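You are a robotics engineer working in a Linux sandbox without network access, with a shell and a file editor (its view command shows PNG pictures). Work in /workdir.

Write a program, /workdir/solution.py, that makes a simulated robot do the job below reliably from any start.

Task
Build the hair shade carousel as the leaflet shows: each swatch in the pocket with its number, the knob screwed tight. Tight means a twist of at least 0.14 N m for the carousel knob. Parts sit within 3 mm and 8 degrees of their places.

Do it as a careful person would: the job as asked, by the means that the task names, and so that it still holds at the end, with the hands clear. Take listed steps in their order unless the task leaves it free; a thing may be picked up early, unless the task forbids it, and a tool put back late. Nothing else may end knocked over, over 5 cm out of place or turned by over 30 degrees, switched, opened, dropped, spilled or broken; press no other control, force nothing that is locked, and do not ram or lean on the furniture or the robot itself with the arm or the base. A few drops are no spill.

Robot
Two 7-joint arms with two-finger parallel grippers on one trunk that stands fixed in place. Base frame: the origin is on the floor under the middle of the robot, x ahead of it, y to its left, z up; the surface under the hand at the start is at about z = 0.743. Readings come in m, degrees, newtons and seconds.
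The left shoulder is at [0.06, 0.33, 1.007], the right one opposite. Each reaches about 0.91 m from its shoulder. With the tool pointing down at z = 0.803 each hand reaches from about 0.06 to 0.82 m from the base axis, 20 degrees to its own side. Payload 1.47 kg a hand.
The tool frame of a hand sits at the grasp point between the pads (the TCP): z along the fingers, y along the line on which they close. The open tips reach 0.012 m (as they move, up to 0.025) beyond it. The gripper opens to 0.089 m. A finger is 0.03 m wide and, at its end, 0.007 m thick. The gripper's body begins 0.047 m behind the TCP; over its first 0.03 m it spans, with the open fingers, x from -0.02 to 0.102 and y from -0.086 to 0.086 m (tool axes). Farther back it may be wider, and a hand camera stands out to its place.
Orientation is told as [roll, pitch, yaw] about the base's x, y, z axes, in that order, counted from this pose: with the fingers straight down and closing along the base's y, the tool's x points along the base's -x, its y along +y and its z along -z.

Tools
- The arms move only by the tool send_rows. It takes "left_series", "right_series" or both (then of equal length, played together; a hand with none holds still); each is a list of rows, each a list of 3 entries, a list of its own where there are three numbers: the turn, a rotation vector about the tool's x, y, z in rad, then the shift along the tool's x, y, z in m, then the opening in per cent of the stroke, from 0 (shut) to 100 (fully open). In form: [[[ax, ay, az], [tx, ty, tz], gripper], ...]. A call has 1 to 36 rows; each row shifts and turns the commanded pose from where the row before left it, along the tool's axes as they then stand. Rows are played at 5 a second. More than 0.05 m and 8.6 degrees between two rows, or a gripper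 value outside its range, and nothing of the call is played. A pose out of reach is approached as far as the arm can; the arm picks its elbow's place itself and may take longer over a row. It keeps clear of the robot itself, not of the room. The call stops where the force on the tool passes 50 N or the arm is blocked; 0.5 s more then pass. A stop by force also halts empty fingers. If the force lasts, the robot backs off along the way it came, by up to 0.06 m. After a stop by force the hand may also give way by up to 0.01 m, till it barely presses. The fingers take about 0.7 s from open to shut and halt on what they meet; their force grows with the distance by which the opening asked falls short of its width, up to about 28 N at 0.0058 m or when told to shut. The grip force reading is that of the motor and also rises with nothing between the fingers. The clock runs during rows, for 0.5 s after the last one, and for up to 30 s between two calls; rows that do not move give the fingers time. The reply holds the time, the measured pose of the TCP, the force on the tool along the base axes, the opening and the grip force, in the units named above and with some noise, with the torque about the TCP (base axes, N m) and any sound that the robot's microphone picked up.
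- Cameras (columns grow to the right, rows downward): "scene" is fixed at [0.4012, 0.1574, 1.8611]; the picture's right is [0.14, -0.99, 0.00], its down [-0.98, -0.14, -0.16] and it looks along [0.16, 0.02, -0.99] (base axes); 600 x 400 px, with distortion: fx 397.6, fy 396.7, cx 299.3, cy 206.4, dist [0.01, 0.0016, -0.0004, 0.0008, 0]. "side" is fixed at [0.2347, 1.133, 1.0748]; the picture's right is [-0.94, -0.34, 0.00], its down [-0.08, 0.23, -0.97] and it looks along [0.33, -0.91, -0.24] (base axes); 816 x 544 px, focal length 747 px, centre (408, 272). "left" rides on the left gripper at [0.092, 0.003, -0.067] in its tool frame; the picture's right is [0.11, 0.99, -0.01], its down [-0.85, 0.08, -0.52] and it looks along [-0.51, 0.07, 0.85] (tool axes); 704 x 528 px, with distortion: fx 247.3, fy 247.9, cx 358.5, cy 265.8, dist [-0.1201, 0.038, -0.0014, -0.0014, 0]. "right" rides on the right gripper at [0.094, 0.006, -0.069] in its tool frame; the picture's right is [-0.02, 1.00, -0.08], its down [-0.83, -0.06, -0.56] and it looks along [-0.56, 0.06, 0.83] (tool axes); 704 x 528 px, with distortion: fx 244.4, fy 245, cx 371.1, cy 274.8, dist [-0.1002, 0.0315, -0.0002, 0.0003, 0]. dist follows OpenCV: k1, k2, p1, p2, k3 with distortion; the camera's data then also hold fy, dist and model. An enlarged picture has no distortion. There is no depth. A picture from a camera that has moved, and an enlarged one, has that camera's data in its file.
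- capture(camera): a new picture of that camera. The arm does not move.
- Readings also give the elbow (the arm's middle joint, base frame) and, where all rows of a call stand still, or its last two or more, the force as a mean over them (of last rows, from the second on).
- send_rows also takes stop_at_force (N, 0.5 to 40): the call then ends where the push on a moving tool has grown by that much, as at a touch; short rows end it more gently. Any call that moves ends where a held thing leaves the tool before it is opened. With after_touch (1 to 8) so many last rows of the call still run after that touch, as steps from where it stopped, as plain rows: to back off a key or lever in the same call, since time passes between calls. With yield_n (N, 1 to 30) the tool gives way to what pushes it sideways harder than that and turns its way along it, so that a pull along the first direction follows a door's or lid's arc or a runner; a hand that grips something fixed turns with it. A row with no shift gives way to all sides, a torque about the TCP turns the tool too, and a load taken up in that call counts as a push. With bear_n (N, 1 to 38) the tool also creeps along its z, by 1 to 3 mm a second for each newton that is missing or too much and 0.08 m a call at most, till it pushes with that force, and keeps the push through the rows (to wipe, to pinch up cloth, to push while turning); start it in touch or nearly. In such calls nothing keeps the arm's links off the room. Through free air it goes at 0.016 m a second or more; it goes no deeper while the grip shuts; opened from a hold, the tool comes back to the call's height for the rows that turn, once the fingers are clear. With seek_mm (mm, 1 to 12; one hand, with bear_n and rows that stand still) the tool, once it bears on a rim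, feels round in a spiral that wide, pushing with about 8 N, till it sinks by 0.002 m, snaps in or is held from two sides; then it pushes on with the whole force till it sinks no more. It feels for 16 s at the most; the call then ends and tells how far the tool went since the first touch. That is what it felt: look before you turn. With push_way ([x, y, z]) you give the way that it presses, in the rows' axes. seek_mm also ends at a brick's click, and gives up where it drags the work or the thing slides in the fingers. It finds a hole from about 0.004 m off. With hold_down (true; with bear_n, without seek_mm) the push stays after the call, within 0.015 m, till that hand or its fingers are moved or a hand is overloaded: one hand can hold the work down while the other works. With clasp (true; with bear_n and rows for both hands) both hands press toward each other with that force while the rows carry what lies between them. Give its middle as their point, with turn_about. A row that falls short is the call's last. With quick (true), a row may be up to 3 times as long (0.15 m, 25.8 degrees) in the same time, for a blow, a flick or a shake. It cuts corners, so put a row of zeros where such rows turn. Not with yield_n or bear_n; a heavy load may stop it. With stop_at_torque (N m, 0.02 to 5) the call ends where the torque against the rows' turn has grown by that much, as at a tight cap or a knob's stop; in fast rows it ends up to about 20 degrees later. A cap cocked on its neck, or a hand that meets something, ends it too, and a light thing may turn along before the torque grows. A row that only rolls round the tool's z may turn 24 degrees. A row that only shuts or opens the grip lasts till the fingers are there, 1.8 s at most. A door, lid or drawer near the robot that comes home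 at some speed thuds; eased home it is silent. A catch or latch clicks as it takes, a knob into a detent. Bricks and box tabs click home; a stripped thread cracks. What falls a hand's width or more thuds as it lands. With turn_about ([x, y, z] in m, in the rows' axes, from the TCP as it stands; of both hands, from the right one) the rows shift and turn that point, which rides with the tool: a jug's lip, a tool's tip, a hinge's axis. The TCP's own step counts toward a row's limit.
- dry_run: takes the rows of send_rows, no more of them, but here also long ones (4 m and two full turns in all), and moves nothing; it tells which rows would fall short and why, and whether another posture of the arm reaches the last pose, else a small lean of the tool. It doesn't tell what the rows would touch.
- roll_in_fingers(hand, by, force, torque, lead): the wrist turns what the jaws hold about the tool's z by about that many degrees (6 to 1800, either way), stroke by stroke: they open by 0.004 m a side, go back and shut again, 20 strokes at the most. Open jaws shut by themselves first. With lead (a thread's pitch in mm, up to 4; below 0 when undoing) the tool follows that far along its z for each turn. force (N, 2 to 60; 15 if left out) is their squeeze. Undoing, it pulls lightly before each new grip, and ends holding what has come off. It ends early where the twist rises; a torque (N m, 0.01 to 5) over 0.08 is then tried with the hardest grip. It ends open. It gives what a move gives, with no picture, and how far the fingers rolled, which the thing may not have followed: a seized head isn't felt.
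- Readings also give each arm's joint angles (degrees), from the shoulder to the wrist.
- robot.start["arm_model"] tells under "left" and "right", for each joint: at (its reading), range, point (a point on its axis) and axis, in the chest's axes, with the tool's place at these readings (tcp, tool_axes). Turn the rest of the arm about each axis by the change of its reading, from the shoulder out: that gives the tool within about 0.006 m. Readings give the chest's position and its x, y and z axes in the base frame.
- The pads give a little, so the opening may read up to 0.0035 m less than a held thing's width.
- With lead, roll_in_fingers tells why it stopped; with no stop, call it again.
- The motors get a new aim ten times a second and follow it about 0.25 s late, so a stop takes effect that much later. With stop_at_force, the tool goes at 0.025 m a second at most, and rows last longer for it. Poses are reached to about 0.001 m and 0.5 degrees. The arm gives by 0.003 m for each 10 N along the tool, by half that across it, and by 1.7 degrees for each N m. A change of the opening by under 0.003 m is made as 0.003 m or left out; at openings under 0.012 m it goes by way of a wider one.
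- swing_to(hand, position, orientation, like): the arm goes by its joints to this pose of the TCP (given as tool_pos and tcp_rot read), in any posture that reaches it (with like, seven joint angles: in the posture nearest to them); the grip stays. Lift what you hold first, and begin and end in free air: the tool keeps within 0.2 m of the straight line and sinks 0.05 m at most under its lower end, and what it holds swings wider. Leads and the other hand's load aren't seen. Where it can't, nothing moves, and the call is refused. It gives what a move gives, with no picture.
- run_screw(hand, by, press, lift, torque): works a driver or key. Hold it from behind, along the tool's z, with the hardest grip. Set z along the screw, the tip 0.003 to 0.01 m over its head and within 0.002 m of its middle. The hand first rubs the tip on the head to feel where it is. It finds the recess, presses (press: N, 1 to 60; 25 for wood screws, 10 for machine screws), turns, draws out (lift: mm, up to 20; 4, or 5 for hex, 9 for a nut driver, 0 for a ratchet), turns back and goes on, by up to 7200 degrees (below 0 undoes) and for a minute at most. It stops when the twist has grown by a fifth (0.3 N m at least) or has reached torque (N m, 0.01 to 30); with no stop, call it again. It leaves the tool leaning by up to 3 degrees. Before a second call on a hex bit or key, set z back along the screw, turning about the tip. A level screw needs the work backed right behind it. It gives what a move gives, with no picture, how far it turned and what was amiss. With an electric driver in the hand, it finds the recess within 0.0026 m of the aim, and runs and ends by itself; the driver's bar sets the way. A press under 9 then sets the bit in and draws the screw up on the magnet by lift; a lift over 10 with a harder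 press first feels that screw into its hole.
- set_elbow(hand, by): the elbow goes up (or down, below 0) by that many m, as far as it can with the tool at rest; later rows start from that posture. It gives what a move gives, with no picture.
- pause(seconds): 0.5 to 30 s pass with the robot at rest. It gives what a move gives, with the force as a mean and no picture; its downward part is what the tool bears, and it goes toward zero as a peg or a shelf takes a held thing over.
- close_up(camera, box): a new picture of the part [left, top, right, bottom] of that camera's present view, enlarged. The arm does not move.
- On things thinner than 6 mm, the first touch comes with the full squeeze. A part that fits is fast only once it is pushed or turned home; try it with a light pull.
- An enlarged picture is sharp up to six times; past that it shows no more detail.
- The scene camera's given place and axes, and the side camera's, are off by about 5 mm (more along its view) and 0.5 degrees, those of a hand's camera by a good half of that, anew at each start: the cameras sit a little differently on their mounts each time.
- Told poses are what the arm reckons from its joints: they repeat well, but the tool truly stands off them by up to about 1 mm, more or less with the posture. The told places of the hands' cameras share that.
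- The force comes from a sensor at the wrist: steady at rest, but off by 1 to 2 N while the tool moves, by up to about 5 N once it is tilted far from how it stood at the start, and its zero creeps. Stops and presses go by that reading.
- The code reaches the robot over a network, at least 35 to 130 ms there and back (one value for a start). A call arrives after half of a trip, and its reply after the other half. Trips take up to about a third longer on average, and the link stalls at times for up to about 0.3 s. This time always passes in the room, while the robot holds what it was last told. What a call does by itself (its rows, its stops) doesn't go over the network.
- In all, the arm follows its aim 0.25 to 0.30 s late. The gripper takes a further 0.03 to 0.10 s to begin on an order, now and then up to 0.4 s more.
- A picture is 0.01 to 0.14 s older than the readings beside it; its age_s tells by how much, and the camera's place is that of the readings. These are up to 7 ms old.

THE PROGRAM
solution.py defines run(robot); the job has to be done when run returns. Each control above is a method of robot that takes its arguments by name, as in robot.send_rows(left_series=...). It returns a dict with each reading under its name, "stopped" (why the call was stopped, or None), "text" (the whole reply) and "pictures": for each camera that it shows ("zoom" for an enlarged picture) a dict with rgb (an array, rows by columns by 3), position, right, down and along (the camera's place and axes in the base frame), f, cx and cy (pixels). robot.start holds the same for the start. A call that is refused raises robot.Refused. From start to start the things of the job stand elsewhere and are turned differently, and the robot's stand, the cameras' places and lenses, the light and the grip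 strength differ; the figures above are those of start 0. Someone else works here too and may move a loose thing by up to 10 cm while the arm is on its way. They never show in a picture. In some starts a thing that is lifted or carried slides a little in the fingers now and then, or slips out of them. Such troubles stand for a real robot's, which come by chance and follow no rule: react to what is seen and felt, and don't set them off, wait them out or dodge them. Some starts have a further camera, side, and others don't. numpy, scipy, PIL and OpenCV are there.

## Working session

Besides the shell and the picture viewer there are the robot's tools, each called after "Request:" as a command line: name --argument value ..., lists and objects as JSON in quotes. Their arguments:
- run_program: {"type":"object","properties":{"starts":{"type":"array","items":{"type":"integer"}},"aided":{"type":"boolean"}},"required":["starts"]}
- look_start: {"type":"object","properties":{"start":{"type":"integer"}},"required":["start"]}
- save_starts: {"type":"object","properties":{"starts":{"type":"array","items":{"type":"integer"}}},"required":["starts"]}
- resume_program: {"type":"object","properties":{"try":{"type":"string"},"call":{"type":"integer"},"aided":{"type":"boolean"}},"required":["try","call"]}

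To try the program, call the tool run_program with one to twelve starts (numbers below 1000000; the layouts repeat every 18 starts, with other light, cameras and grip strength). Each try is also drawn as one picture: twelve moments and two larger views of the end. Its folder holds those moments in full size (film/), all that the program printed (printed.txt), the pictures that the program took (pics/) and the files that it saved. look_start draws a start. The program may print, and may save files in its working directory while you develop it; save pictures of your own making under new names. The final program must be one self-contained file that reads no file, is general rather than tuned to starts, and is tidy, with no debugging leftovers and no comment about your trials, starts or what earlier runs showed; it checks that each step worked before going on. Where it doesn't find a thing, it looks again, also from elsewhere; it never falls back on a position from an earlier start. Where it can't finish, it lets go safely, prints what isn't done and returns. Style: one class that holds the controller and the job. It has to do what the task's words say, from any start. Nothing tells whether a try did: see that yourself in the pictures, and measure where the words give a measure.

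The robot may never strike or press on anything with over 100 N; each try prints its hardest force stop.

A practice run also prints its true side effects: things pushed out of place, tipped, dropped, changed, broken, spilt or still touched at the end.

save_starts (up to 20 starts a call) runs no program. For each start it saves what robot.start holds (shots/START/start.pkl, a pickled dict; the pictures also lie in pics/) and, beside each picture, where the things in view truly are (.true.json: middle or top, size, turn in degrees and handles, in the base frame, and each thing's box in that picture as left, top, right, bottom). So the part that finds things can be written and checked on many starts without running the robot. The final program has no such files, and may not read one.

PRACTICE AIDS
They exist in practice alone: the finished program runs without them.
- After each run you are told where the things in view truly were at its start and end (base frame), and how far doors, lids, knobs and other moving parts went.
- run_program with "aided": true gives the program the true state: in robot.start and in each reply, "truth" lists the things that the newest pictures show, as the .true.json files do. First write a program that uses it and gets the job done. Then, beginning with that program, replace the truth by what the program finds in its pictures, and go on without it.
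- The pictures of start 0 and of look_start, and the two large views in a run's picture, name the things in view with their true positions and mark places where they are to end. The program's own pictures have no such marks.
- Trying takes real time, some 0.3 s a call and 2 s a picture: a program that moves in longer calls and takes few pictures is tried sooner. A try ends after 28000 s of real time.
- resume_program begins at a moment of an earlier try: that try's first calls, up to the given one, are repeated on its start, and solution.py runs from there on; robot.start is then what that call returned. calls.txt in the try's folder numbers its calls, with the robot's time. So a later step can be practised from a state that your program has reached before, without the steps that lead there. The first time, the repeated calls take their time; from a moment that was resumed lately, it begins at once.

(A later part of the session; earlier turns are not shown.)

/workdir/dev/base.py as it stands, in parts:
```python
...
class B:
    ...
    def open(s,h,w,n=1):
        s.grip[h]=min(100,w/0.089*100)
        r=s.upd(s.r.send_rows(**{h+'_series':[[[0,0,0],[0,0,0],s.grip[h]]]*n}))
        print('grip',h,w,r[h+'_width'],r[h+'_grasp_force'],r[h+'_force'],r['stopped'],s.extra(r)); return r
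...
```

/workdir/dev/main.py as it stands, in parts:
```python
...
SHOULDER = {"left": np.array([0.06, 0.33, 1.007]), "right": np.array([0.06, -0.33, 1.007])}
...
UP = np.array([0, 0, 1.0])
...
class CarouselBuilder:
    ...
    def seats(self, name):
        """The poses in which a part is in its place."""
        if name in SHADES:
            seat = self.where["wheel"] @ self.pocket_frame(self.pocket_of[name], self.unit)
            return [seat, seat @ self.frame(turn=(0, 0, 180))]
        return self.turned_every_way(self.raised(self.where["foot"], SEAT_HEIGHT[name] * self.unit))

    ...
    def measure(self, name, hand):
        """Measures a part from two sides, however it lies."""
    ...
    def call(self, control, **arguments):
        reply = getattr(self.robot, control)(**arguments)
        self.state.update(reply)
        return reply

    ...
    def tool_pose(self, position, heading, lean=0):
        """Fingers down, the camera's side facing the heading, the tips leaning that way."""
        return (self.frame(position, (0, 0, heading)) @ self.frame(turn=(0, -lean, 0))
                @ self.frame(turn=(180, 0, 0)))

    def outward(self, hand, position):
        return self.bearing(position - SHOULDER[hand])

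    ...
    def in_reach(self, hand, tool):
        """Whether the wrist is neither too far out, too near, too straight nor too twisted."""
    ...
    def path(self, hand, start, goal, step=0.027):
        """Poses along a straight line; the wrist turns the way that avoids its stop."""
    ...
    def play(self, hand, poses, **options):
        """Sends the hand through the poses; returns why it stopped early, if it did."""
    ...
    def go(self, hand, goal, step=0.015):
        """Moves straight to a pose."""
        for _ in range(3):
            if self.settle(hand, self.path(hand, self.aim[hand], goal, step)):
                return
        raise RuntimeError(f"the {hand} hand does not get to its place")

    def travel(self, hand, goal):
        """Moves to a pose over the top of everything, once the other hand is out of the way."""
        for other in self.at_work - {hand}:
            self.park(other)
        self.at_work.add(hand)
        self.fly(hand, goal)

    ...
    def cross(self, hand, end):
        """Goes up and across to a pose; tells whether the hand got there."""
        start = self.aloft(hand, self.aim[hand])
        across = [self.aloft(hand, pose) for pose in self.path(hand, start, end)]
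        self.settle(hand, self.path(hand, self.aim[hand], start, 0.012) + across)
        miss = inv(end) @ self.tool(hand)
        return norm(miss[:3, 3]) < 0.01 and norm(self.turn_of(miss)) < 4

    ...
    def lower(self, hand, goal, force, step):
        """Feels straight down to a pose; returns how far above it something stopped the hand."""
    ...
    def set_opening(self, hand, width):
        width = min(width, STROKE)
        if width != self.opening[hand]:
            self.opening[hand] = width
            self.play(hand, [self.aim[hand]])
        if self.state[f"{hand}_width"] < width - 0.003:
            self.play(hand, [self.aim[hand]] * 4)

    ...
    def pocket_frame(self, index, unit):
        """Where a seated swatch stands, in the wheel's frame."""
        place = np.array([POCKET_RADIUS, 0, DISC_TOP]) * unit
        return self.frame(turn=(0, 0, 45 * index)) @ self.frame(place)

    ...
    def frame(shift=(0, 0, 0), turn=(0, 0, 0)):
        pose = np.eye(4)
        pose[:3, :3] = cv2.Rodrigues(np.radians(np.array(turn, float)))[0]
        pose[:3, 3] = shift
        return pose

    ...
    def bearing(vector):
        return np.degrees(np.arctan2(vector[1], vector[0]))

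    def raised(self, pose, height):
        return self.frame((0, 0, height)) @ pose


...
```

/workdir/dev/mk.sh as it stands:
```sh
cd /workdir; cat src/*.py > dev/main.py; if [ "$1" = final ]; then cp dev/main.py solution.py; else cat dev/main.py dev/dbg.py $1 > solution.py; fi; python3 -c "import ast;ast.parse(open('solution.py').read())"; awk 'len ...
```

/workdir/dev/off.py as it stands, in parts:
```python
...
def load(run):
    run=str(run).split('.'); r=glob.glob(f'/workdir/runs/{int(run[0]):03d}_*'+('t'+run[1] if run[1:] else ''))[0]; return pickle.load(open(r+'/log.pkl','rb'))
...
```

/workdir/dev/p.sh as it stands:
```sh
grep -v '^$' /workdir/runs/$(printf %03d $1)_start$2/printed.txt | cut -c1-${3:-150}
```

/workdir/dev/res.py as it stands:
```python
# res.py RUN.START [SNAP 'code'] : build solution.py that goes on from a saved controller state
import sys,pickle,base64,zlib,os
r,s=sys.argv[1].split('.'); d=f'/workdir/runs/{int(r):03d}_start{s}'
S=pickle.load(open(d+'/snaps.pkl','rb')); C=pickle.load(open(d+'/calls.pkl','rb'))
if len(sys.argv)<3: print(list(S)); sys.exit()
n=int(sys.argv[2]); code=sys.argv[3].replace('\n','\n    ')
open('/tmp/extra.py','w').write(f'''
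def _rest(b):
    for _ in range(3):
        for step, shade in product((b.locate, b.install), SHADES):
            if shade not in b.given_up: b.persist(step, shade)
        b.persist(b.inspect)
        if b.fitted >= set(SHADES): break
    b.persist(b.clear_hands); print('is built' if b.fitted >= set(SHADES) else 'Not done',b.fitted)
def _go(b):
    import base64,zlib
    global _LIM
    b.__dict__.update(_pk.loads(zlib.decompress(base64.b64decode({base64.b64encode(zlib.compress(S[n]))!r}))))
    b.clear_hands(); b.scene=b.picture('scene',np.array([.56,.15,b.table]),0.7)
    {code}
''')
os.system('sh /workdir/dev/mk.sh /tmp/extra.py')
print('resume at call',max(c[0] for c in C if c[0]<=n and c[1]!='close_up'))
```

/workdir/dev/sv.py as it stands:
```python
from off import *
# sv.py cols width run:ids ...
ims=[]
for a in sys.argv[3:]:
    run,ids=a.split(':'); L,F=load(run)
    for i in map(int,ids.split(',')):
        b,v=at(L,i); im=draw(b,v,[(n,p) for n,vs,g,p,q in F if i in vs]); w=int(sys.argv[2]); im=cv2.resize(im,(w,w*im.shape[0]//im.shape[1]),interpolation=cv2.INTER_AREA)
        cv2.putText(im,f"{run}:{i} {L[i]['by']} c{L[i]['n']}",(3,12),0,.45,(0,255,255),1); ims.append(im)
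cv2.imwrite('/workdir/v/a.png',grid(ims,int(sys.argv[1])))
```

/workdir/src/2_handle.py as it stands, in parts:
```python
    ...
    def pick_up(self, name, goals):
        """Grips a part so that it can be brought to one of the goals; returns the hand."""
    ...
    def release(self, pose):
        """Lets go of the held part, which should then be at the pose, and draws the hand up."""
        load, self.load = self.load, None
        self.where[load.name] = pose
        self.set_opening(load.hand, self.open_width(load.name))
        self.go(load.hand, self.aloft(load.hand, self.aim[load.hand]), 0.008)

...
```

View /workdir/runs/026_start27/film.png

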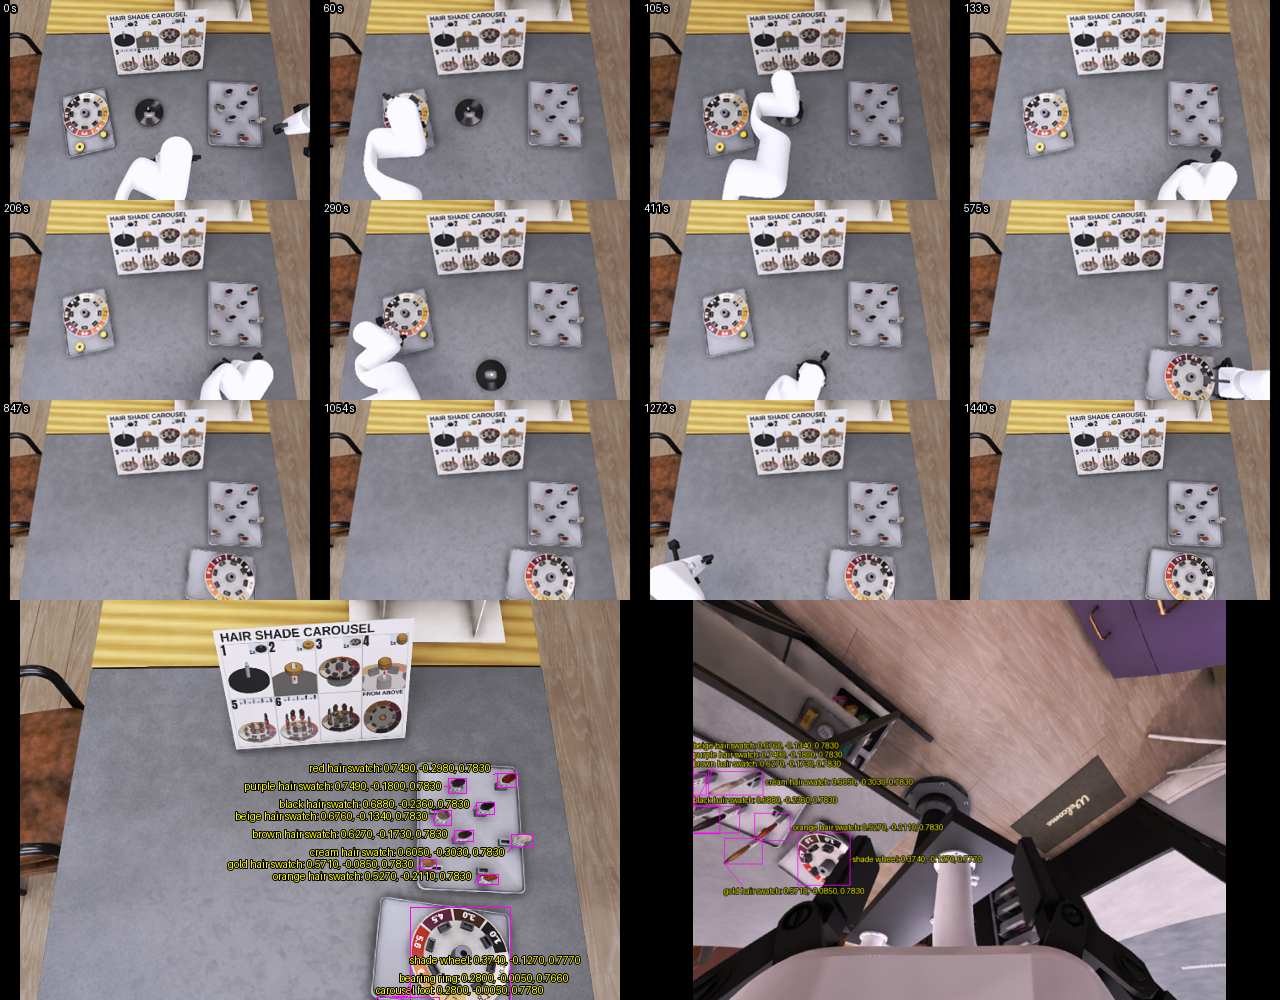

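```bash
cd /workdir/dev; python3 sv.py 3 600 26.27:47,49,50,51 26.25:16,17; python3 - <<'E'
import pickle
C=pickle.load(open('/workdir/runs/026_start27/calls.pkl','rb'))
for n,c,a,r in C:
    if 172<=n<=181 or 197<=n<=207: print(n,c,a,r['left_tool_pos'],r['left_force'],r['left_moment'],r['left_width'],r.get('heard'))
E
```

```text
172 send_rows {'left_series': 1} [0.7168, 0.4885, 0.8172] [-0.1, 0.4, -0.5] [-0.07, -0.03, 0.03] 0.0481 None
173 send_rows {'left_series': 4} [0.7174, 0.4884, 0.8143] [-0.1, 0.6, -0.5] [-0.09, -0.02, 0.02] 0.0481 None
174 send_rows {'left_series': 13, 'stop_at_force': 5} [0.7172, 0.4882, 0.7767] [-0.2, 0.4, -0.4] [-0.07, -0.04, 0.02] 0.0481 None
175 send_rows {'left_series': 1} [0.7173, 0.488, 0.777] [-1.2, -2.2, -0.4] [0.06, -0.04, -0.03] 0.0369 None
176 send_rows {'left_series': 2} [0.7173, 0.4881, 0.777] [-0.9, -2.2, -0.5] [0.11, -0.02, 0.06] 0.0369 None
177 send_rows {'left_series': 22} [0.4943, 0.2229, 0.883] [-0.2, 0.6, -8.3] [-0.17, -0.18, 0.02] 0.0356 None
178 send_rows {'left_series': 5} [0.4945, 0.223, 0.8834] [0.1, 0.6, -0.8] [-0.11, 0.0, 0.02] 0.0601 None
179 send_rows {'left_series': 6} [0.4945, 0.223, 0.8834] [-0.2, 0.5, -0.7] [-0.09, -0.04, 0.02] 0.0 None
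180 send_rows {'left_series': 11} [0.3437, 0.1555, 0.9674] [-0.1, 0.7, -0.6] [-0.12, -0.05, 0.01] 0.0 None
181 send_rows {'left_series': 1} [0.3438, 0.1555, 0.9675] [-0.2, 0.7, -0.7] [-0.12, -0.05, 0.01] 0.0889 None
197 send_rows {'left_series': 1} [0.5306, 0.2132, 0.8282] [0.0, 0.6, -0.7] [-0.11, 0.01, 0.03] 0.0476 None
198 send_rows {'left_series': 4} [0.5308, 0.2141, 0.8251] [0.0, 0.3, -0.6] [-0.08, 0.0, 0.03] 0.0476 None
199 send_rows {'left_series': 13, 'stop_at_force': 5} [0.5308, 0.2143, 0.7882] [-0.2, 0.5, -0.4] [-0.1, -0.03, 0.03] 0.0476 None
200 send_rows {'left_series': 1} [0.531, 0.2138, 0.7884] [0.5, -0.4, -0.1] [-0.04, -0.04, 0.04] 0.0359 None
201 send_rows {'left_series': 2} [0.531, 0.2139, 0.7884] [0.4, -2.2, -0.4] [0.16, -0.03, -0.17] 0.0356 None
202 send_rows {'left_series': 18} [0.4118, 0.1203, 0.887] [5.9, 2.5, -3.0] [-0.13, 0.12, 0.16] 0.0356 NoneTraceback (most recent call last):
  File "<stdin>", line 4, in <module>
KeyError: 'left_tool_pos'
```

View /workdir/v/a.png

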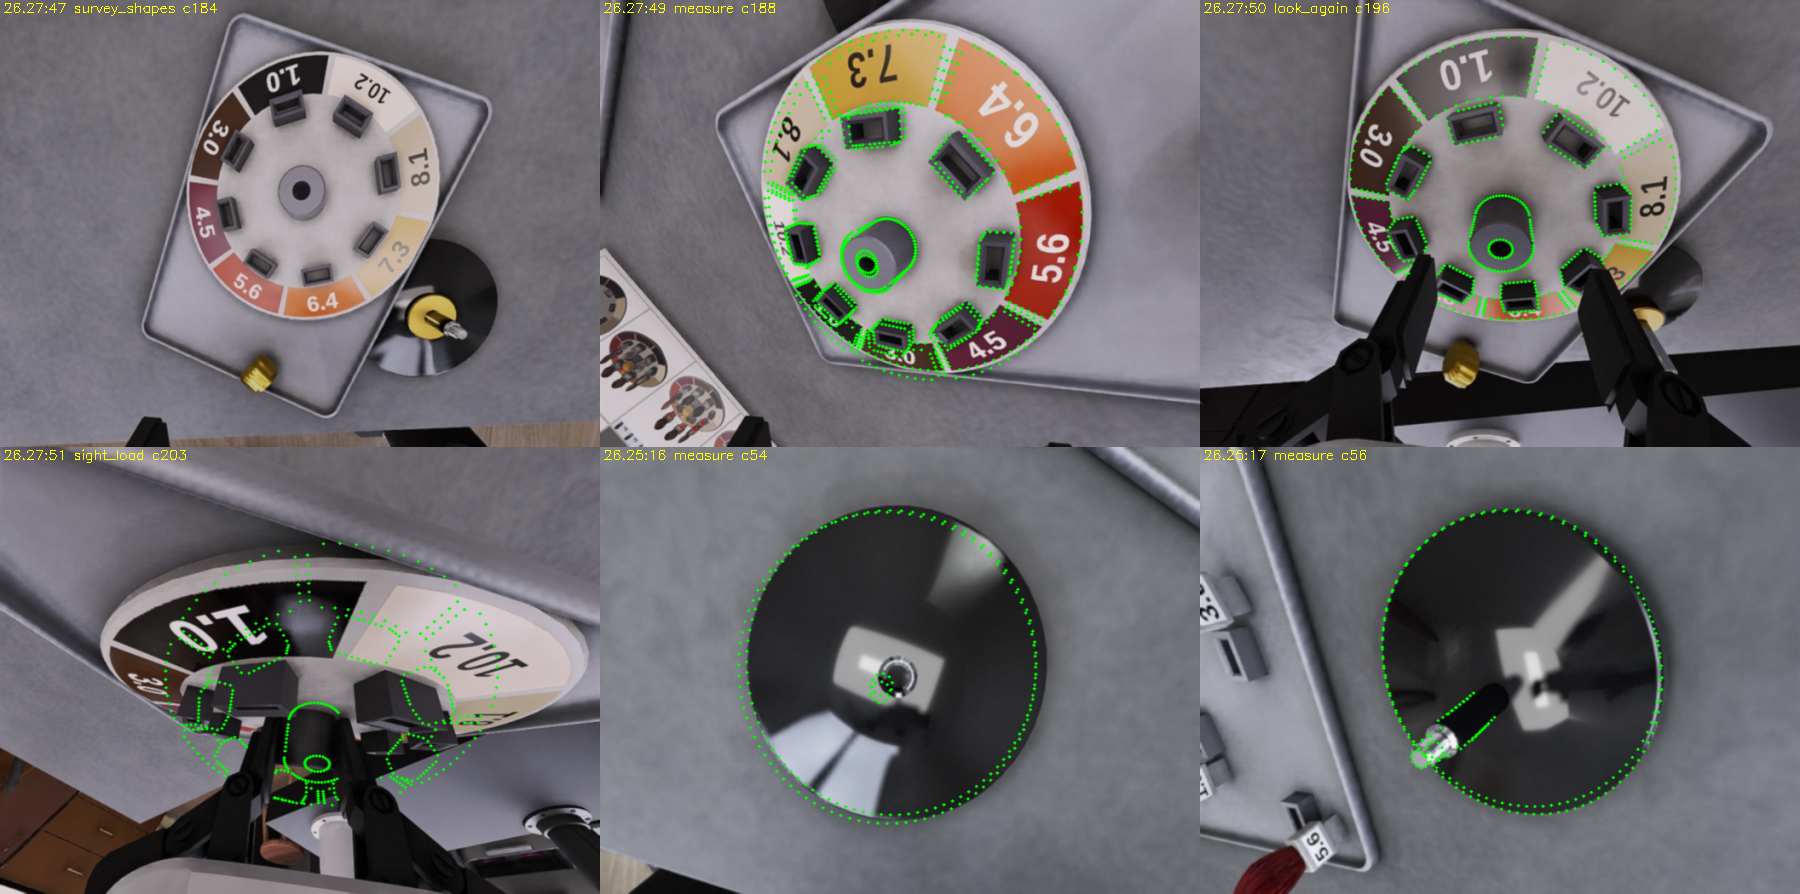

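```bash
cd /workdir/dev; cat > t42.py <<'E'
import pickle,glob,sys,numpy as np,json
def gaps(T):
    T={t['name']:t for t in T}
    if 'carousel tray' not in T or 'shade wheel' not in T: return None
    w,t=T['shade wheel'],T['carousel tray']; a=np.radians(t['yaw']); R=np.array([[np.cos(a),np.sin(a)],[-np.sin(a),np.cos(a)]])
    return w['size'],t['size'],(R@(np.array(w['centre'][:2])-t['centre'][:2])*1000).round(1)
for d in sorted(glob.glob('/workdir/runs/0[12][0-9]_*')):
    try: C=pickle.load(open(d+'/calls.pkl','rb'))
    except Exception: continue
    T={}
    for n,c,a,r in C:
        for t in r.get('truth') or []: T.setdefault(t['name'],t)
    f=[(n,r['left_force'][2]) for n,c,a,r in C if 'left_width' in r and r['left_grasp_force']>10 and .031<r['left_width']<.039 and r['left_force'][2]<-1.3]
    print(d[14:],gaps(T.values()),f[:4])
E
python3 t42.py; ls ../shots/0 ../shots/0/pics; python3 -c "
import json;print([t for t in json.load(open('/workdir/shots/0/pics/000_scene.true.json'))][:30])" | cut -c1-1500
```

```text
018_start1 ([0.187, 0.187, 0.032], [0.22, 0.309, 0.013], array([ 8. , 21.1])) [(106, -2.1), (108, -2.1), (109, -1.8), (110, -1.7)]
018_start4 ([0.202, 0.202, 0.034], [0.239, 0.273, 0.011], array([14.6, 32.4])) [(105, -2.7), (106, -2.7), (108, -2.8), (109, -2.7)]
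019_start10 ([0.185, 0.185, 0.031], [0.238, 0.291, 0.011], array([-12.8,  43.2])) [(94, -2.2), (96, -2.0), (97, -2.1), (98, -2.1)]
019_start11 ([0.195, 0.195, 0.033], [0.225, 0.309, 0.013], array([-11. ,  47.7])) [(147, -2.1), (149, -2.5), (150, -2.4), (151, -2.1)]
019_start12 ([0.211, 0.211, 0.036], [0.223, 0.297, 0.012], array([ 0. , 37.1])) [(113, -3.3), (115, -3.2), (116, -3.2), (117, -3.2)]
019_start13 ([0.212, 0.212, 0.036], [0.228, 0.301, 0.011], array([-0.8, 37.8])) [(96, -2.9), (98, -3.1), (99, -2.9), (100, -3.0)]
019_start14 ([0.205, 0.205, 0.035], [0.227, 0.295, 0.012], array([ 8.5, 31. ])) [(93, -2.9), (95, -2.9), (96, -3.1), (97, -3.1)]
019_start15 ([0.195, 0.195, 0.033], [0.234, 0.309, 0.012], array([16.1, 43.7])) [(98, -2.1), (100, -2.1), (101, -2.1), (102, -2.2)]
019_start16 ([0.198, 0.198, 0.034], [0.219, 0.284, 0.011], array([ 0.1, 35.4])) [(176, -1.8), (178, -1.8), (179, -1.8), (180, -1.7)]
019_start17 ([0.212, 0.212, 0.036], [0.221, 0.294, 0.012], array([-0.6, 37. ])) [(110, -2.3), (112, -2.1), (113, -2.2), (114, -2.2)]
019_start7 ([0.211, 0.211, 0.036], [0.233, 0.309, 0.012], array([ 3.7, 31.2])) [(106, -2.4), (108, -2.4), (109, -2.4), (110, -2.2)]
019_start8 ([0.193, 0.193, 0.033], [0.23, 0.309, 0.012], array([ 1.6, 47.7])) [(99, -2.2), (101, -2.1), (102, -1.9), (103, -2.3)]
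020_start8 None []
021_start18 ([0.187, 0.187, 0.032], [0.236, 0.294, 0.013], array([11. , 22.5])) [(93, -2.1), (95, -2.2), (96, -2.2), (97, -2.2)]
021_start20 ([0.197, 0.197, 0.033], [0.221, 0.308, 0.012], array([-6.6, 33. ])) [(92, -1.9), (94, -2.0), (95, -2.0), (96, -2.0)]
021_start21 ([0.207, 0.207, 0.035], [0.244, 0.295, 0.013], array([ 7.7, 23.6])) [(98, -3.0), (100, -2.8), (101, -2.6), (102, -2.6)]
021_start23 ([0.201, 0.201, 0.034], [0.218, 0.306, 0.011], array([ 0.1, 38.8])) [(97, -2.6), (99, -2.6), (100, -2.5), (101, -2.4)]
022_start18 ([0.2, 0.2, 0.034], [0.23, 0.29, 0.012], array([-6.1, 28.6])) [(100, -2.7), (102, -2.9), (103, -2.6), (104, -2.9)]
022_start20 ([0.197, 0.197, 0.033], [0.221, 0.308, 0.012], array([-6.6, 33. ])) [(93, -2.0), (95, -2.0), (96, -2.1), (97, -1.9)]
022_start23 ([0.201, 0.201, 0.034], [0.218, 0.306, 0.011], array([ 0.1, 38.8])) [(97, -2.7), (99, -2.6), (100, -2.6), (101, -2.6)]
022_start24 ([0.204, 0.204, 0.035], [0.245, 0.297, 0.012], array([-15.9,  32.7])) [(146, -2.6), (148, -2.2), (149, -2.2), (150, -2.3)]
023_start24 ([0.204, 0.204, 0.035], [0.245, 0.297, 0.012], array([ 340.4, -110.6])) []
024_start24 ([0.204, 0.204, 0.035], [0.245, 0.297, 0.012], array([ 340.4, -110.6])) []
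025_start20 ([0.197, 0.197, 0.033], [0.221, 0.308, 0.012], array([484.9,  -7.1])) []
026_start25 ([0.211, 0.211, 0.036], [0.233, 0.309, 0.012], array([ 3.7, 31.2])) []
026_start26 ([0.193, 0.193, 0.033], [0.23, 0.309, 0.012], array([ 1.6, 47.7])) []
026_start27 ([0.213, 0.213, 0.036], [0.215, 0.289, 0.013], array([ 0.5, 35.4])) [(177, -8.3), (202, -3.0), (204, -6.5), (205, -6.3)]
026_start28 ([0.185, 0.185, 0.031], [0.238, 0.291, 0.011], array([-12.8,  43.2])) []
026_start29 ([0.195, 0.195, 0.033], [0.225, 0.309, 0.013], array([-11. ,  47.7])) [(163, -1.5), (164, -2.9), (186, -2.1), (188, -2.2)]
026_start30 ([0.211, 0.211, 0.036], [0.223, 0.297, 0.012], array([ 0. , 37.1])) []
../shots/0:
pics
start.pkl

../shots/0/pics:
000_left.json
000_left.png
000_left.true.json
000_right.json
000_right.png
000_right.true.json
000_scene.json
000_scene.png
000_scene.true.json
000_side.json
000_side.png
000_side.true.json
['time_s', 'things']
```

```bash
cd /workdir; ls -d runs/*start9 runs/*start0; python3 - <<'E'
import json,glob,numpy as np
for s in sorted(map(int,[d.split('/')[-1] for d in glob.glob('/workdir/shots/*')])):
    T={}
    for f in glob.glob(f'/workdir/shots/{s}/pics/*.true.json'):
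        for t in json.load(open(f))['things']: T[t['name']]=t
    w,t=T.get('shade wheel'),T.get('carousel tray')
    print(s,s%18,w and (w['size'][0],w['foot_top_z']),t and (t['size'],t['foot_top_z'],t['centre'],t['yaw']))
E
python3 - <<'E'
import pickle
C=pickle.load(open('/workdir/runs/026_start27/calls.pkl','rb'))
for n,c,a,r in C:
    if n in(171,184,203,208,209,210,211,212,213,214):
        for t in r.get('truth') or []:
            if t['name'] in('shade wheel','carousel tray'): print(n,{k:v for k,v in t.items() if k!='box'})
E
```

```text
runs/002_start0
runs/003_start0
runs/004_start0
runs/005_start9
runs/006_start0
runs/008_start0
runs/009_start0
runs/010_start0
runs/011_start0
runs/012_start0
runs/013_start0
runs/014_start0
runs/015_start0
runs/017_start0
0 0 (0.187, [0.748, 0.78]) None
1 1 (0.187, [0.75, 0.782]) None
2 2 (0.197, [0.739, 0.773]) None
3 3 (0.207, [0.738, 0.773]) None
4 4 (0.202, [0.748, 0.783]) None
5 5 (0.201, [0.747, 0.781]) None
6 6 (0.204, [0.74, 0.774]) ([0.245, 0.297, 0.012], [0.735, 0.747], [0.576, 0.435, 0.741], -100.0)
7 7 (0.211, [0.743, 0.779]) None
8 8 (0.193, [0.75, 0.783]) None
9 9 (0.213, [0.74, 0.776]) None
10 10 (0.185, [0.749, 0.78]) None
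11 11 (0.195, [0.742, 0.776]) ([0.225, 0.309, 0.013], [0.738, 0.75], [0.665, 0.415, 0.744], -103.0)
12 12 (0.211, [0.75, 0.786]) None
13 13 (0.212, [0.737, 0.773]) ([0.228, 0.301, 0.011], [0.732, 0.744], [0.575, 0.547, 0.738], -79.0)
14 14 (0.205, [0.75, 0.785]) None
15 15 (0.195, [0.749, 0.782]) ([0.234, 0.309, 0.012], [0.745, 0.757], [0.662, 0.34, 0.751], -98.0)
16 16 (0.198, [0.752, 0.786]) None
17 17 (0.212, [0.75, 0.786]) None
18 0 (0.187, [0.748, 0.78]) None
19 1 (0.187, [0.75, 0.782]) None
20 2 (0.197, [0.739, 0.773]) None
32 14 (0.205, [0.75, 0.785]) None
36 0 (0.187, [0.748, 0.78]) None
50 14 (0.205, [0.75, 0.785]) None
1000 10 (0.185, [0.749, 0.78]) None
1001 11 (0.195, [0.742, 0.776]) None
171 {'name': 'shade wheel', 'centre': [0.717, 0.488, 0.758], 'size': [0.213, 0.213, 0.036], 'yaw': 132.0, 'tilt': 0, 'foot_top_z': [0.74, 0.776]}
171 {'name': 'carousel tray', 'centre': [0.682, 0.483, 0.741], 'size': [0.215, 0.289, 0.013], 'yaw': -81.0, 'tilt': 0, 'foot_top_z': [0.735, 0.747]}
184 {'name': 'shade wheel', 'centre': [0.53, 0.212, 0.769], 'size': [0.213, 0.213, 0.036], 'yaw': 91.0, 'tilt': 6, 'foot_top_z': [0.735, 0.803]}
184 {'name': 'carousel tray', 'centre': [0.499, 0.23, 0.753], 'size': [0.215, 0.289, 0.013], 'yaw': -123.0, 'tilt': 6, 'foot_top_z': [0.735, 0.771]}
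203 {'name': 'shade wheel', 'centre': [0.412, 0.121, 0.866], 'size': [0.213, 0.213, 0.036], 'yaw': 60.0, 'tilt': 35, 'foot_top_z': [0.775, 0.957]}
203 {'name': 'carousel tray', 'centre': [0.406, 0.141, 0.832], 'size': [0.215, 0.289, 0.013], 'yaw': -148.0, 'tilt': 35, 'foot_top_z': [0.731, 0.934]}
208 {'name': 'shade wheel', 'centre': [0.374, -0.127, 0.777], 'size': [0.213, 0.213, 0.036], 'yaw': 21.0, 'tilt': 10, 'foot_top_z': [0.733, 0.821]}
208 {'name': 'carousel tray', 'centre': [0.38, -0.092, 0.76], 'size': [0.215, 0.289, 0.013], 'yaw': 166.0, 'tilt': 10, 'foot_top_z': [0.735, 0.785]}
209 {'name': 'shade wheel', 'centre': [0.374, -0.127, 0.777], 'size': [0.213, 0.213, 0.036], 'yaw': 21.0, 'tilt': 10, 'foot_top_z': [0.733, 0.821]}
209 {'name': 'carousel tray', 'centre': [0.38, -0.092, 0.76], 'size': [0.215, 0.289, 0.013], 'yaw': 166.0, 'tilt': 10, 'foot_top_z': [0.735, 0.785]}
210 {'name': 'shade wheel', 'centre': [0.374, -0.127, 0.777], 'size': [0.213, 0.213, 0.036], 'yaw': 21.0, 'tilt': 10, 'foot_top_z': [0.733, 0.821]}
210 {'name': 'carousel tray', 'centre': [0.38, -0.092, 0.76], 'size': [0.215, 0.289, 0.013], 'yaw': 166.0, 'tilt': 10, 'foot_top_z': [0.735, 0.785]}
211 {'name': 'shade wheel', 'centre': [0.374, -0.127, 0.777], 'size': [0.213, 0.213, 0.036], 'yaw': 21.0, 'tilt': 10, 'foot_top_z': [0.733, 0.821]}
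211 {'name': 'carousel tray', 'centre': [0.38, -0.092, 0.76], 'size': [0.215, 0.289, 0.013], 'yaw': 166.0, 'tilt': 10, 'foot_top_z': [0.735, 0.785]}
212 {'name': 'shade wheel', 'centre': [0.374, -0.127, 0.777], 'size': [0.213, 0.213, 0.036], 'yaw': 21.0, 'tilt': 10, 'foot_top_z': [0.733, 0.821]}
212 {'name': 'carousel tray', 'centre': [0.38, -0.092, 0.76], 'size': [0.215, 0.289, 0.013], 'yaw': 166.0, 'tilt': 10, 'foot_top_z': [0.735, 0.785]}
213 {'name': 'shade wheel', 'centre': [0.374, -0.127, 0.777], 'size': [0.213, 0.213, 0.036], 'yaw': 21.0, 'tilt': 10, 'foot_top_z': [0.733, 0.821]}
213 {'name': 'carousel tray', 'centre': [0.38, -0.092, 0.76], 'size': [0.215, 0.289, 0.013], 'yaw': 166.0, 'tilt': 10, 'foot_top_z': [0.735, 0.785]}
214 {'name': 'shade wheel', 'centre': [0.374, -0.127, 0.777], 'size': [0.213, 0.213, 0.036], 'yaw': 21.0, 'tilt': 10, 'foot_top_z': [0.733, 0.821]}
214 {'name': 'carousel tray', 'centre': [0.38, -0.092, 0.76], 'size': [0.215, 0.289, 0.013], 'yaw': 166.0, 'tilt': 10, 'foot_top_z': [0.735, 0.785]}
```

```bash
cd /workdir; python3 dev/res.py 26.27; cat > /tmp/code.py <<'E'
def show(tag,pic=True):
    if pic: b.call('close_up',camera='left',box=[0,0,704,528])
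    T={t['name']:t for t in b.last.get('truth') or []}
    print(tag,b.n,b.state['left_tool_pos'],b.state['left_force'],b.state['left_moment'],[(T[k]['centre'],T[k]['tilt'],T[k]['foot_top_z']) for k in('shade wheel','carousel tray') if k in T and pic])
h=b.pick_up('wheel',b.seats('wheel')); g=b.aim[h]; show('grip')
for dz in (.002,.004,.007,.010,.014):
    b.play(h,[b.raised(g,dz)]*4); show(dz,dz>.005)
for i in range(4):
    b.call('pause',seconds=30); show('pause')
E
python3 dev/res.py 26.27 166 "$(cat /tmp/code.py)"
```

```text
[0, 19, 43, 86, 107, 127, 166, 179, 203, 291]
1682 dev/main.py
resume at call 165
```

Request:
resume_program --try "026_start27" --call 165 --aided true

```text
start 27: the program ran to its end; ended at 585 s after 32 calls; force stops 0; side effects: shade wheel is still touched; picture: runs/027_start27/film.png
truly, at the start (base frame, m): carousel foot middle [0.7, 0.193, 0.778], turned -160.0 degrees; bearing ring middle [0.567, 0.515, 0.745], turned 125.0 degrees; shade wheel middle [0.717, 0.488, 0.758], turned 131.0 degrees; black hair swatch middle [0.688, -0.236, 0.783], turned 82.0 degrees; brown hair swatch middle [0.627, -0.173, 0.783], turned 82.0 degrees; purple hair swatch middle [0.749, -0.18, 0.783], turned -99.0 degrees; red hair swatch middle [0.749, -0.298, 0.783], turned 82.0 degrees; orange hair swatch middle [0.527, -0.211, 0.783], turned 76.0 degrees; gold hair swatch middle [0.571, -0.085, 0.783], turned -100.0 degrees; beige hair swatch middle [0.676, -0.134, 0.783], turned 68.0 degrees; cream hair swatch middle [0.605, -0.303, 0.783], turned 68.0 degrees; carousel knob middle [0.611, 0.405, 0.751], turned -68.0 degrees; swatch tray middle [0.66, -0.205, 0.744], turned -98.0 degrees
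truly, at the end (base frame, m): carousel foot middle [0.409, 0.12, 0.778], turned -154.0 degrees; bearing ring middle [0.41, 0.12, 0.766], turned 66.0 degrees; shade wheel middle [0.717, 0.488, 0.772], turned 132.0 degrees; black hair swatch middle [0.688, -0.236, 0.783], turned 82.0 degrees; brown hair swatch middle [0.627, -0.173, 0.783], turned 82.0 degrees; purple hair swatch middle [0.749, -0.18, 0.783], turned -99.0 degrees; red hair swatch middle [0.749, -0.298, 0.783], turned 82.0 degrees; orange hair swatch middle [0.527, -0.211, 0.783], turned 76.0 degrees; gold hair swatch middle [0.571, -0.085, 0.783], turned -100.0 degrees; beige hair swatch middle [0.676, -0.134, 0.783], turned 68.0 degrees; cream hair swatch middle [0.605, -0.303, 0.783], turned 68.0 degrees; carousel knob middle [0.611, 0.406, 0.755], turned -68.0 degrees; carousel tray middle [0.683, 0.484, 0.751], turned -82.0 degrees
```

```bash
cd /workdir; sh dev/p.sh 27 27 220
```

```text
  plan wheel left spin 0 lean 0 [-0.  0. 37.]
  lower 8 left 0.0 F [0.1, 0.5, -0.4] w 0.0699
  fit wheel v[1] look_again q0.85 [717.2 488.3 739.9] tilt 0.1 ERR [ 0.2  0.3 -0. ] ttilt 0
  lower 13 left 0.0 F [-0.2, 0.4, -0.8] w 0.0481
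grip 16 [0.718, 0.488, 0.777] [-0.1, 0.5, -0.7] [-0.18, -0.04, 0.04] [([0.717, 0.488, 0.758], 0, [0.74, 0.776]), ([0.682, 0.483, 0.741], 0, [0.735, 0.747])]
0.002 17 [0.718, 0.488, 0.777] [0.8, 0.6, -5.2] [-0.01, -0.07, 0.01] []
0.004 18 [0.7178, 0.4882, 0.7786] [-0.8, 0.4, -6.8] [-0.21, 0.0, -0.03] []
0.007 20 [0.7182, 0.4882, 0.7817] [0.5, 0.3, -7.1] [0.09, 0.08, 0.03] [([0.718, 0.488, 0.762], 1, [0.741, 0.784]), ([0.683, 0.483, 0.745], 1, [0.735, 0.755])]
0.01 22 [0.7179, 0.4882, 0.7845] [0.2, 0.7, -7.2] [-0.11, -0.02, 0.06] [([0.717, 0.488, 0.765], 2, [0.741, 0.789]), ([0.683, 0.483, 0.747], 2, [0.735, 0.759])]
0.014 24 [0.7181, 0.4883, 0.7912] [0.3, 0.3, -7.4] [-0.15, -0.07, 0.09] [([0.718, 0.488, 0.772], 4, [0.743, 0.801]), ([0.684, 0.484, 0.752], 5, [0.735, 0.77])]
pause 26 [0.718, 0.4882, 0.7909] [-0.2, 0.1, -7.0] [0.0, 0.07, 0.13] [([0.717, 0.488, 0.772], 4, [0.743, 0.8]), ([0.683, 0.483, 0.752], 4, [0.735, 0.769])]
pause 28 [0.718, 0.4882, 0.7909] [0.1, 0.0, -6.9] [0.06, 0.03, 0.06] [([0.717, 0.488, 0.772], 4, [0.744, 0.799]), ([0.683, 0.484, 0.751], 4, [0.735, 0.768])]
pause 30 [0.7179, 0.4882, 0.791] [0.4, 0.3, -7.0] [-0.11, 0.03, 0.01] [([0.717, 0.488, 0.772], 3, [0.745, 0.799]), ([0.683, 0.484, 0.751], 4, [0.735, 0.768])]
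pause 32 [0.7179, 0.4883, 0.791] [0.4, 0.7, -6.9] [-0.13, 0.04, -0.07] [([0.717, 0.488, 0.772], 3, [0.745, 0.799]), ([0.683, 0.484, 0.751], 4, [0.735, 0.767])]
```

```bash
cd /workdir; cat > /tmp/code.py <<'E'
def show(tag,pic=True):
    if pic: b.call('close_up',camera='left',box=[0,0,704,528])
    T={t['name']:t for t in b.last.get('truth') or []}
    print(tag,b.n,b.state['left_tool_pos'][2],b.state['left_force'],b.state['left_moment'],b.state['right_tool_pos'][2],b.state['right_force'],[(T[k]['centre'],T[k]['tilt'],T[k]['yaw']) for k in('shade wheel','carousel tray') if k in T and pic])
    return T
h=b.pick_up('wheel',b.seats('wheel')); g=b.aim[h]
g=b.frame((0.0,-0.27,0))@g
b.play(h,b.path(h,b.aim[h],b.raised(g,.001),.01)+[g]*3); T=show('slid')
u=np.array(T['carousel tray']['centre'])-T['shade wheel']['centre']; u[2]=0; u/=norm(u); v=np.cross(UP,u)
p=np.array(T['shade wheel']['centre'])+.1*u+.07*v; p[2]=.740
tool=b.tool_pose(p,b.outward('right',p),30)@b.frame((0.016,0,-.025))
tool=b.frame(-.02*np.array([*(p-SHOULDER['right'])[:2],0])/.7)@tool
print(p,b.in_reach('right',tool))
b.set_opening('right',0); load,b.load=b.load,None
b.cross('right',b.raised(tool,.1)); b.lower('right',b.raised(tool,-.01),4,.003); show('touch')
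b.call('capture',camera='scene')
r=b.call('send_rows',right_series=[[[0,0,0],[0,0,0],0]]*8,bear_n=35,hold_down=True,push_way=(-tool[2,:3]).tolist()); print(r['text'][:300]); show('press')
for dz in (.003,.006,.009,.012,.015,.018,.022):
    st=b.play(h,[b.raised(g,dz)]*4); show(dz)
    if st: break
E
python3 dev/res.py 26.27 166 "$(cat /tmp/code.py)"
```

```text
1682 dev/main.py
resume at call 165
```

Request:
resume_program --try "026_start27" --call 165 --aided true

```text
start 27: the program ran to its end; ended at 491 s after 38 calls; force stops 0; side effects: shade wheel is still touched; shade knob is still touched; shade left was pushed out of place; picture: runs/028_start27/film.png
truly, at the start (base frame, m): carousel foot middle [0.7, 0.193, 0.778], turned -160.0 degrees; bearing ring middle [0.567, 0.515, 0.745], turned 125.0 degrees; shade wheel middle [0.717, 0.488, 0.758], turned 131.0 degrees; black hair swatch middle [0.688, -0.236, 0.783], turned 82.0 degrees; brown hair swatch middle [0.627, -0.173, 0.783], turned 82.0 degrees; purple hair swatch middle [0.749, -0.18, 0.783], turned -99.0 degrees; red hair swatch middle [0.749, -0.298, 0.783], turned 82.0 degrees; orange hair swatch middle [0.527, -0.211, 0.783], turned 76.0 degrees; gold hair swatch middle [0.571, -0.085, 0.783], turned -100.0 degrees; beige hair swatch middle [0.676, -0.134, 0.783], turned 68.0 degrees; cream hair swatch middle [0.605, -0.303, 0.783], turned 68.0 degrees; carousel knob middle [0.611, 0.405, 0.751], turned -68.0 degrees; swatch tray middle [0.66, -0.205, 0.744], turned -98.0 degrees
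truly, at the end (base frame, m): carousel foot middle [0.409, 0.12, 0.778], turned -154.0 degrees; bearing ring middle [0.41, 0.12, 0.766], turned 66.0 degrees; shade wheel middle [0.713, 0.228, 0.763], turned 134.0 degrees; black hair swatch middle [0.688, -0.236, 0.783], turned 82.0 degrees; brown hair swatch middle [0.627, -0.173, 0.783], turned 82.0 degrees; purple hair swatch middle [0.749, -0.18, 0.783], turned -99.0 degrees; red hair swatch middle [0.749, -0.298, 0.783], turned 82.0 degrees; orange hair swatch middle [0.527, -0.211, 0.783], turned 76.0 degrees; gold hair swatch middle [0.571, -0.085, 0.783], turned -100.0 degrees; beige hair swatch middle [0.676, -0.134, 0.783], turned 68.0 degrees; cream hair swatch middle [0.605, -0.303, 0.783], turned 68.0 degrees; carousel knob middle [0.61, 0.142, 0.753], turned -67.0 degrees; carousel tray middle [0.679, 0.222, 0.746], turned -80.0 degrees; shade carousel leaflet middle [1.0, 0.121, 0.867], turned -91.0 degrees; swatch tray middle [0.66, -0.205, 0.744], turned -98.0 degrees
```

```bash
cd /workdir; sh dev/p.sh 28 27 240
```

```text
  plan wheel left spin 0 lean 0 [-0.  0. 37.]
  lower 8 left 0.0 F [-0.1, 0.5, -0.5] w 0.0699
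  fit wheel v[1] look_again q0.85 [717.2 488.4 740.1] tilt 0.2 ERR [0.2 0.4 0.2] ttilt 0
  lower 13 left 0.0 F [-0.2, 0.3, -0.8] w 0.0481
slid 17 0.7777 [-1.2, 4.9, 0.2] [-0.05, -0.02, 0.01] 1.0492 [-0.3, -0.1, -0.1] [([0.716, 0.222, 0.758], 0, 132.0), ([0.681, 0.217, 0.741], 0, -82.0)]
[0.6 0.1 0.7] False
  lower 20 left 31.3 F [-0.2, -0.3, 0.4] w 0.0
touch 21 0.7775 [-0.1, 1.0, -0.6] [-0.13, -0.07, 0.11] 0.791 [-0.2, -0.3, 0.4] [([0.716, 0.221, 0.758], 0, 132.0), ([0.681, 0.216, 0.741], 0, -82.0)]
time: 480.0
left_tool_pos: [0.7158, 0.2209, 0.7775]
left_tcp_rot: [-0.2, 0.0, -166.3]
left_force: [3.3, 0.9, -0.7]
left_mean force: [2.45, 0.84, -0.76]
left_moment: [-0.14, -0.03, -0.01]
left_width: 0.0369
left_grasp_force: 28.4
left_joint angles: [1.3, 52.2, 12.4, 71.9, -11.9, 57.3, 29.2]
left_elbo
press 24 0.7775 [3.3, 0.9, -0.7] [-0.14, -0.03, -0.01] 0.7914 [-15.6, -13.5, 34.5] [([0.716, 0.221, 0.758], 0, 132.0), ([0.681, 0.216, 0.741], 0, -82.0)]
0.003 26 0.7775 [6.0, 0.1, -5.1] [0.01, -0.12, -0.09] 0.7913 [-15.4, -13.0, 34.6] [([0.716, 0.222, 0.758], 0, 132.0), ([0.681, 0.216, 0.741], 0, -82.0)]
0.006 28 0.7776 [8.9, 0.5, -9.9] [-0.21, -0.28, 0.11] 0.7914 [-15.7, -13.0, 34.8] [([0.717, 0.222, 0.758], 0, 132.0), ([0.681, 0.217, 0.741], 0, -82.0)]
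0.009 30 0.7776 [8.5, 1.3, -12.8] [-0.1, -0.26, 0.32] 0.7913 [-15.3, -12.1, 34.5] [([0.716, 0.223, 0.758], 0, 132.0), ([0.681, 0.218, 0.741], 0, -81.0)]
0.012 32 0.7779 [7.9, 3.1, -15.9] [-0.16, -0.27, 0.34] 0.791 [-15.1, -11.1, 34.2] [([0.715, 0.225, 0.758], 0, 133.0), ([0.68, 0.219, 0.741], 0, -81.0)]
0.015 34 0.7793 [7.9, 3.8, -16.6] [-0.1, -0.2, 0.29] 0.791 [-15.9, -10.8, 34.4] [([0.714, 0.226, 0.759], 1, 133.0), ([0.68, 0.22, 0.742], 1, -81.0)]
0.018 36 0.7815 [7.3, 4.3, -19.7] [0.06, -0.15, 0.22] 0.7915 [-15.7, -10.7, 34.7] [([0.714, 0.227, 0.761], 2, 134.0), ([0.679, 0.221, 0.744], 1, -80.0)]
0.022 38 0.7843 [7.4, 5.0, -21.4] [0.19, -0.15, 0.23] 0.7921 [-15.9, -10.7, 35.6] [([0.713, 0.228, 0.763], 2, 134.0), ([0.679, 0.222, 0.746], 2, -80.0)]
```

```bash
cd /workdir; cat > /tmp/code.py <<'E'
def show(tag,pic=True):
    if pic: b.call('close_up',camera='left',box=[0,0,704,528])
    T={t['name']:t for t in b.last.get('truth') or []}
    print(tag,b.n,b.state['left_tool_pos'][2],b.state['left_force'],b.state['left_width'],b.state['right_tool_pos'][2],b.state['right_force'],[(T[k]['centre'],T[k]['tilt'],T[k]['yaw']) for k in('shade wheel','carousel tray') if k in T and pic])
    return T
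h=b.pick_up('wheel',b.seats('wheel')); g=b.aim[h]
g=b.frame((.62,.22,g[2,3]+.001),(0,0,80))@b.frame(-g[:3,3])@g
b.play(h,b.path(h,b.aim[h],g,.01)+[g]*3); b.release(b.tool(h)@b.load.grip); b.set_opening(h,.089)
b.measure('wheel',h); T=show('slid'); W=b.where['wheel']
P=min((W@b.pocket_frame(i,b.unit) for i in range(8)),key=lambda p:p[1,3])
g=b.tool_pose(P[:3,3]+.007*UP,b.bearing(P[:3,0])+180,-18)@b.frame((0,0,-.0245))
b.set_opening(h,.04); b.travel(h,b.raised(g,.03)); b.lower(h,g,5,.003); b.set_opening(h,0); show('pocket')
p=W[:3,3]+(0,-.120,0)
tool=b.frame(p,(30,0,0))@b.tool_pose((0,0,0),0,0)@b.frame((0,0,-.025))
print(p*1000,P[:3,3]*1000,b.in_reach('right',tool))
b.set_opening('right',0)
b.cross('right',b.frame((0,-.07,.13))@tool); b.go('right',b.raised(tool,.02)); b.lower('right',b.raised(tool,-.01),4,.003); show('touch')
r=b.call('send_rows',right_series=[[[0,0,0],[0,0,0],0]]*8,bear_n=38,hold_down=True,push_way=(-tool[2,:3]).tolist()); show('press')
for dz in (.004,.008,.012,.016,.02,.024,.028,.032,.036):
    st=b.play(h,[b.raised(g,dz)]*4); show(dz)
    if st: break
E
python3 dev/res.py 26.27 166 "$(cat /tmp/code.py)"
```

```text
1682 dev/main.py
resume at call 165
```

Request:
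resume_program --try "026_start27" --call 165 --aided true

```text
start 27: the program ran to its end; ended at 526 s after 36 calls; force stops 0; side effects: shade wheel is still touched; shade knob is still touched; shade left was pushed out of place; picture: runs/029_start27/film.png
truly, at the start (base frame, m): carousel foot middle [0.7, 0.193, 0.778], turned -160.0 degrees; bearing ring middle [0.567, 0.515, 0.745], turned 125.0 degrees; shade wheel middle [0.717, 0.488, 0.758], turned 131.0 degrees; black hair swatch middle [0.688, -0.236, 0.783], turned 82.0 degrees; brown hair swatch middle [0.627, -0.173, 0.783], turned 82.0 degrees; purple hair swatch middle [0.749, -0.18, 0.783], turned -99.0 degrees; red hair swatch middle [0.749, -0.298, 0.783], turned 82.0 degrees; orange hair swatch middle [0.527, -0.211, 0.783], turned 76.0 degrees; gold hair swatch middle [0.571, -0.085, 0.783], turned -100.0 degrees; beige hair swatch middle [0.676, -0.134, 0.783], turned 68.0 degrees; cream hair swatch middle [0.605, -0.303, 0.783], turned 68.0 degrees; carousel knob middle [0.611, 0.405, 0.751], turned -68.0 degrees; swatch tray middle [0.66, -0.205, 0.744], turned -98.0 degrees
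truly, at the end (base frame, m): carousel foot middle [0.384, 0.093, 0.778], turned -171.0 degrees; bearing ring middle [0.385, 0.093, 0.766], turned 49.0 degrees; shade wheel middle [0.621, 0.23, 0.758], turned -172.0 degrees; black hair swatch middle [0.688, -0.236, 0.783], turned 82.0 degrees; brown hair swatch middle [0.627, -0.173, 0.783], turned 82.0 degrees; purple hair swatch middle [0.749, -0.18, 0.783], turned -99.0 degrees; red hair swatch middle [0.749, -0.298, 0.783], turned 82.0 degrees; orange hair swatch middle [0.527, -0.211, 0.783], turned 76.0 degrees; gold hair swatch middle [0.571, -0.085, 0.783], turned -100.0 degrees; beige hair swatch middle [0.676, -0.134, 0.783], turned 68.0 degrees; cream hair swatch middle [0.605, -0.303, 0.783], turned 68.0 degrees; carousel knob middle [0.629, 0.097, 0.753], turned -13.0 degrees; carousel tray middle [0.606, 0.198, 0.741], turned -26.0 degrees; swatch tray middle [0.66, -0.205, 0.744], turned -98.0 degrees; shade carousel leaflet middle [1.0, 0.121, 0.867], turned -91.0 degrees
```

```bash
cd /workdir; sh dev/p.sh 29 27 200
```

```text
  plan wheel left spin 0 lean 0 [-0.  0. 37.]
  lower 8 left 0.0 F [0.1, 0.5, -0.4] w 0.0699
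  fit wheel v[1] look_again q0.85 [716.9 488.4 739.9] tilt 0.2 ERR [-0.1  0.4  0. ] ttilt 0
  lower 13 left 0.0 F [0.0, 0.6, -0.6] w 0.0481
  fit wheel v[2, 3] best0 q0.89 [620.5 229.9 740. ] tilt 0.2 ERR [-0.4 -0.2  0.1] ttilt 0
  fit wheel v[2, 3] best1 q0.89 [620.5 229.9 740. ] tilt 0.3 ERR [-0.4 -0.2  0.1] ttilt 0
slid 24 0.8862 [-0.1, 0.7, -0.4] 0.0889 1.0491 [-0.2, 0.1, -0.4] [([0.621, 0.23, 0.758], 0, -172.0), ([0.606, 0.198, 0.741], 0, -26.0)]
  lower 27 left 0.0 F [0.0, 0.4, -0.5] w 0.04
  lower 29 left 0.0 F [0.1, 0.5, -0.5] w 0.04
pocket 31 0.7774 [1.4, 0.8, -0.4] 0.0255 1.0491 [-0.2, 0.1, -0.3] [([0.621, 0.23, 0.758], 0, -172.0), ([0.606, 0.198, 0.741], 0, -26.0)]
[620.5 109.9 740. ] [629.  164.3 746.3] True
CRASH Traceback (most recent call last):
  File "solution.py", line 1755, in run
    try: _go(b)
         ~~~^^^
  File "solution.py", line 1793, in _go
    b.cross('right',b.frame((0,-.07,.13))@tool); b.go('right',b.raised(tool,.02)); b.lower('right',b.raised(tool,-.01),4,.003); show('touch')
                                                 ~~~~^^^^^^^^^^^^^^^^^^^^^^^^^^^^
  File "solution.py", line 1101, in go
    raise RuntimeError(f"the {hand} hand does not get to its place")
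RuntimeError: the right hand does not get to its place
```

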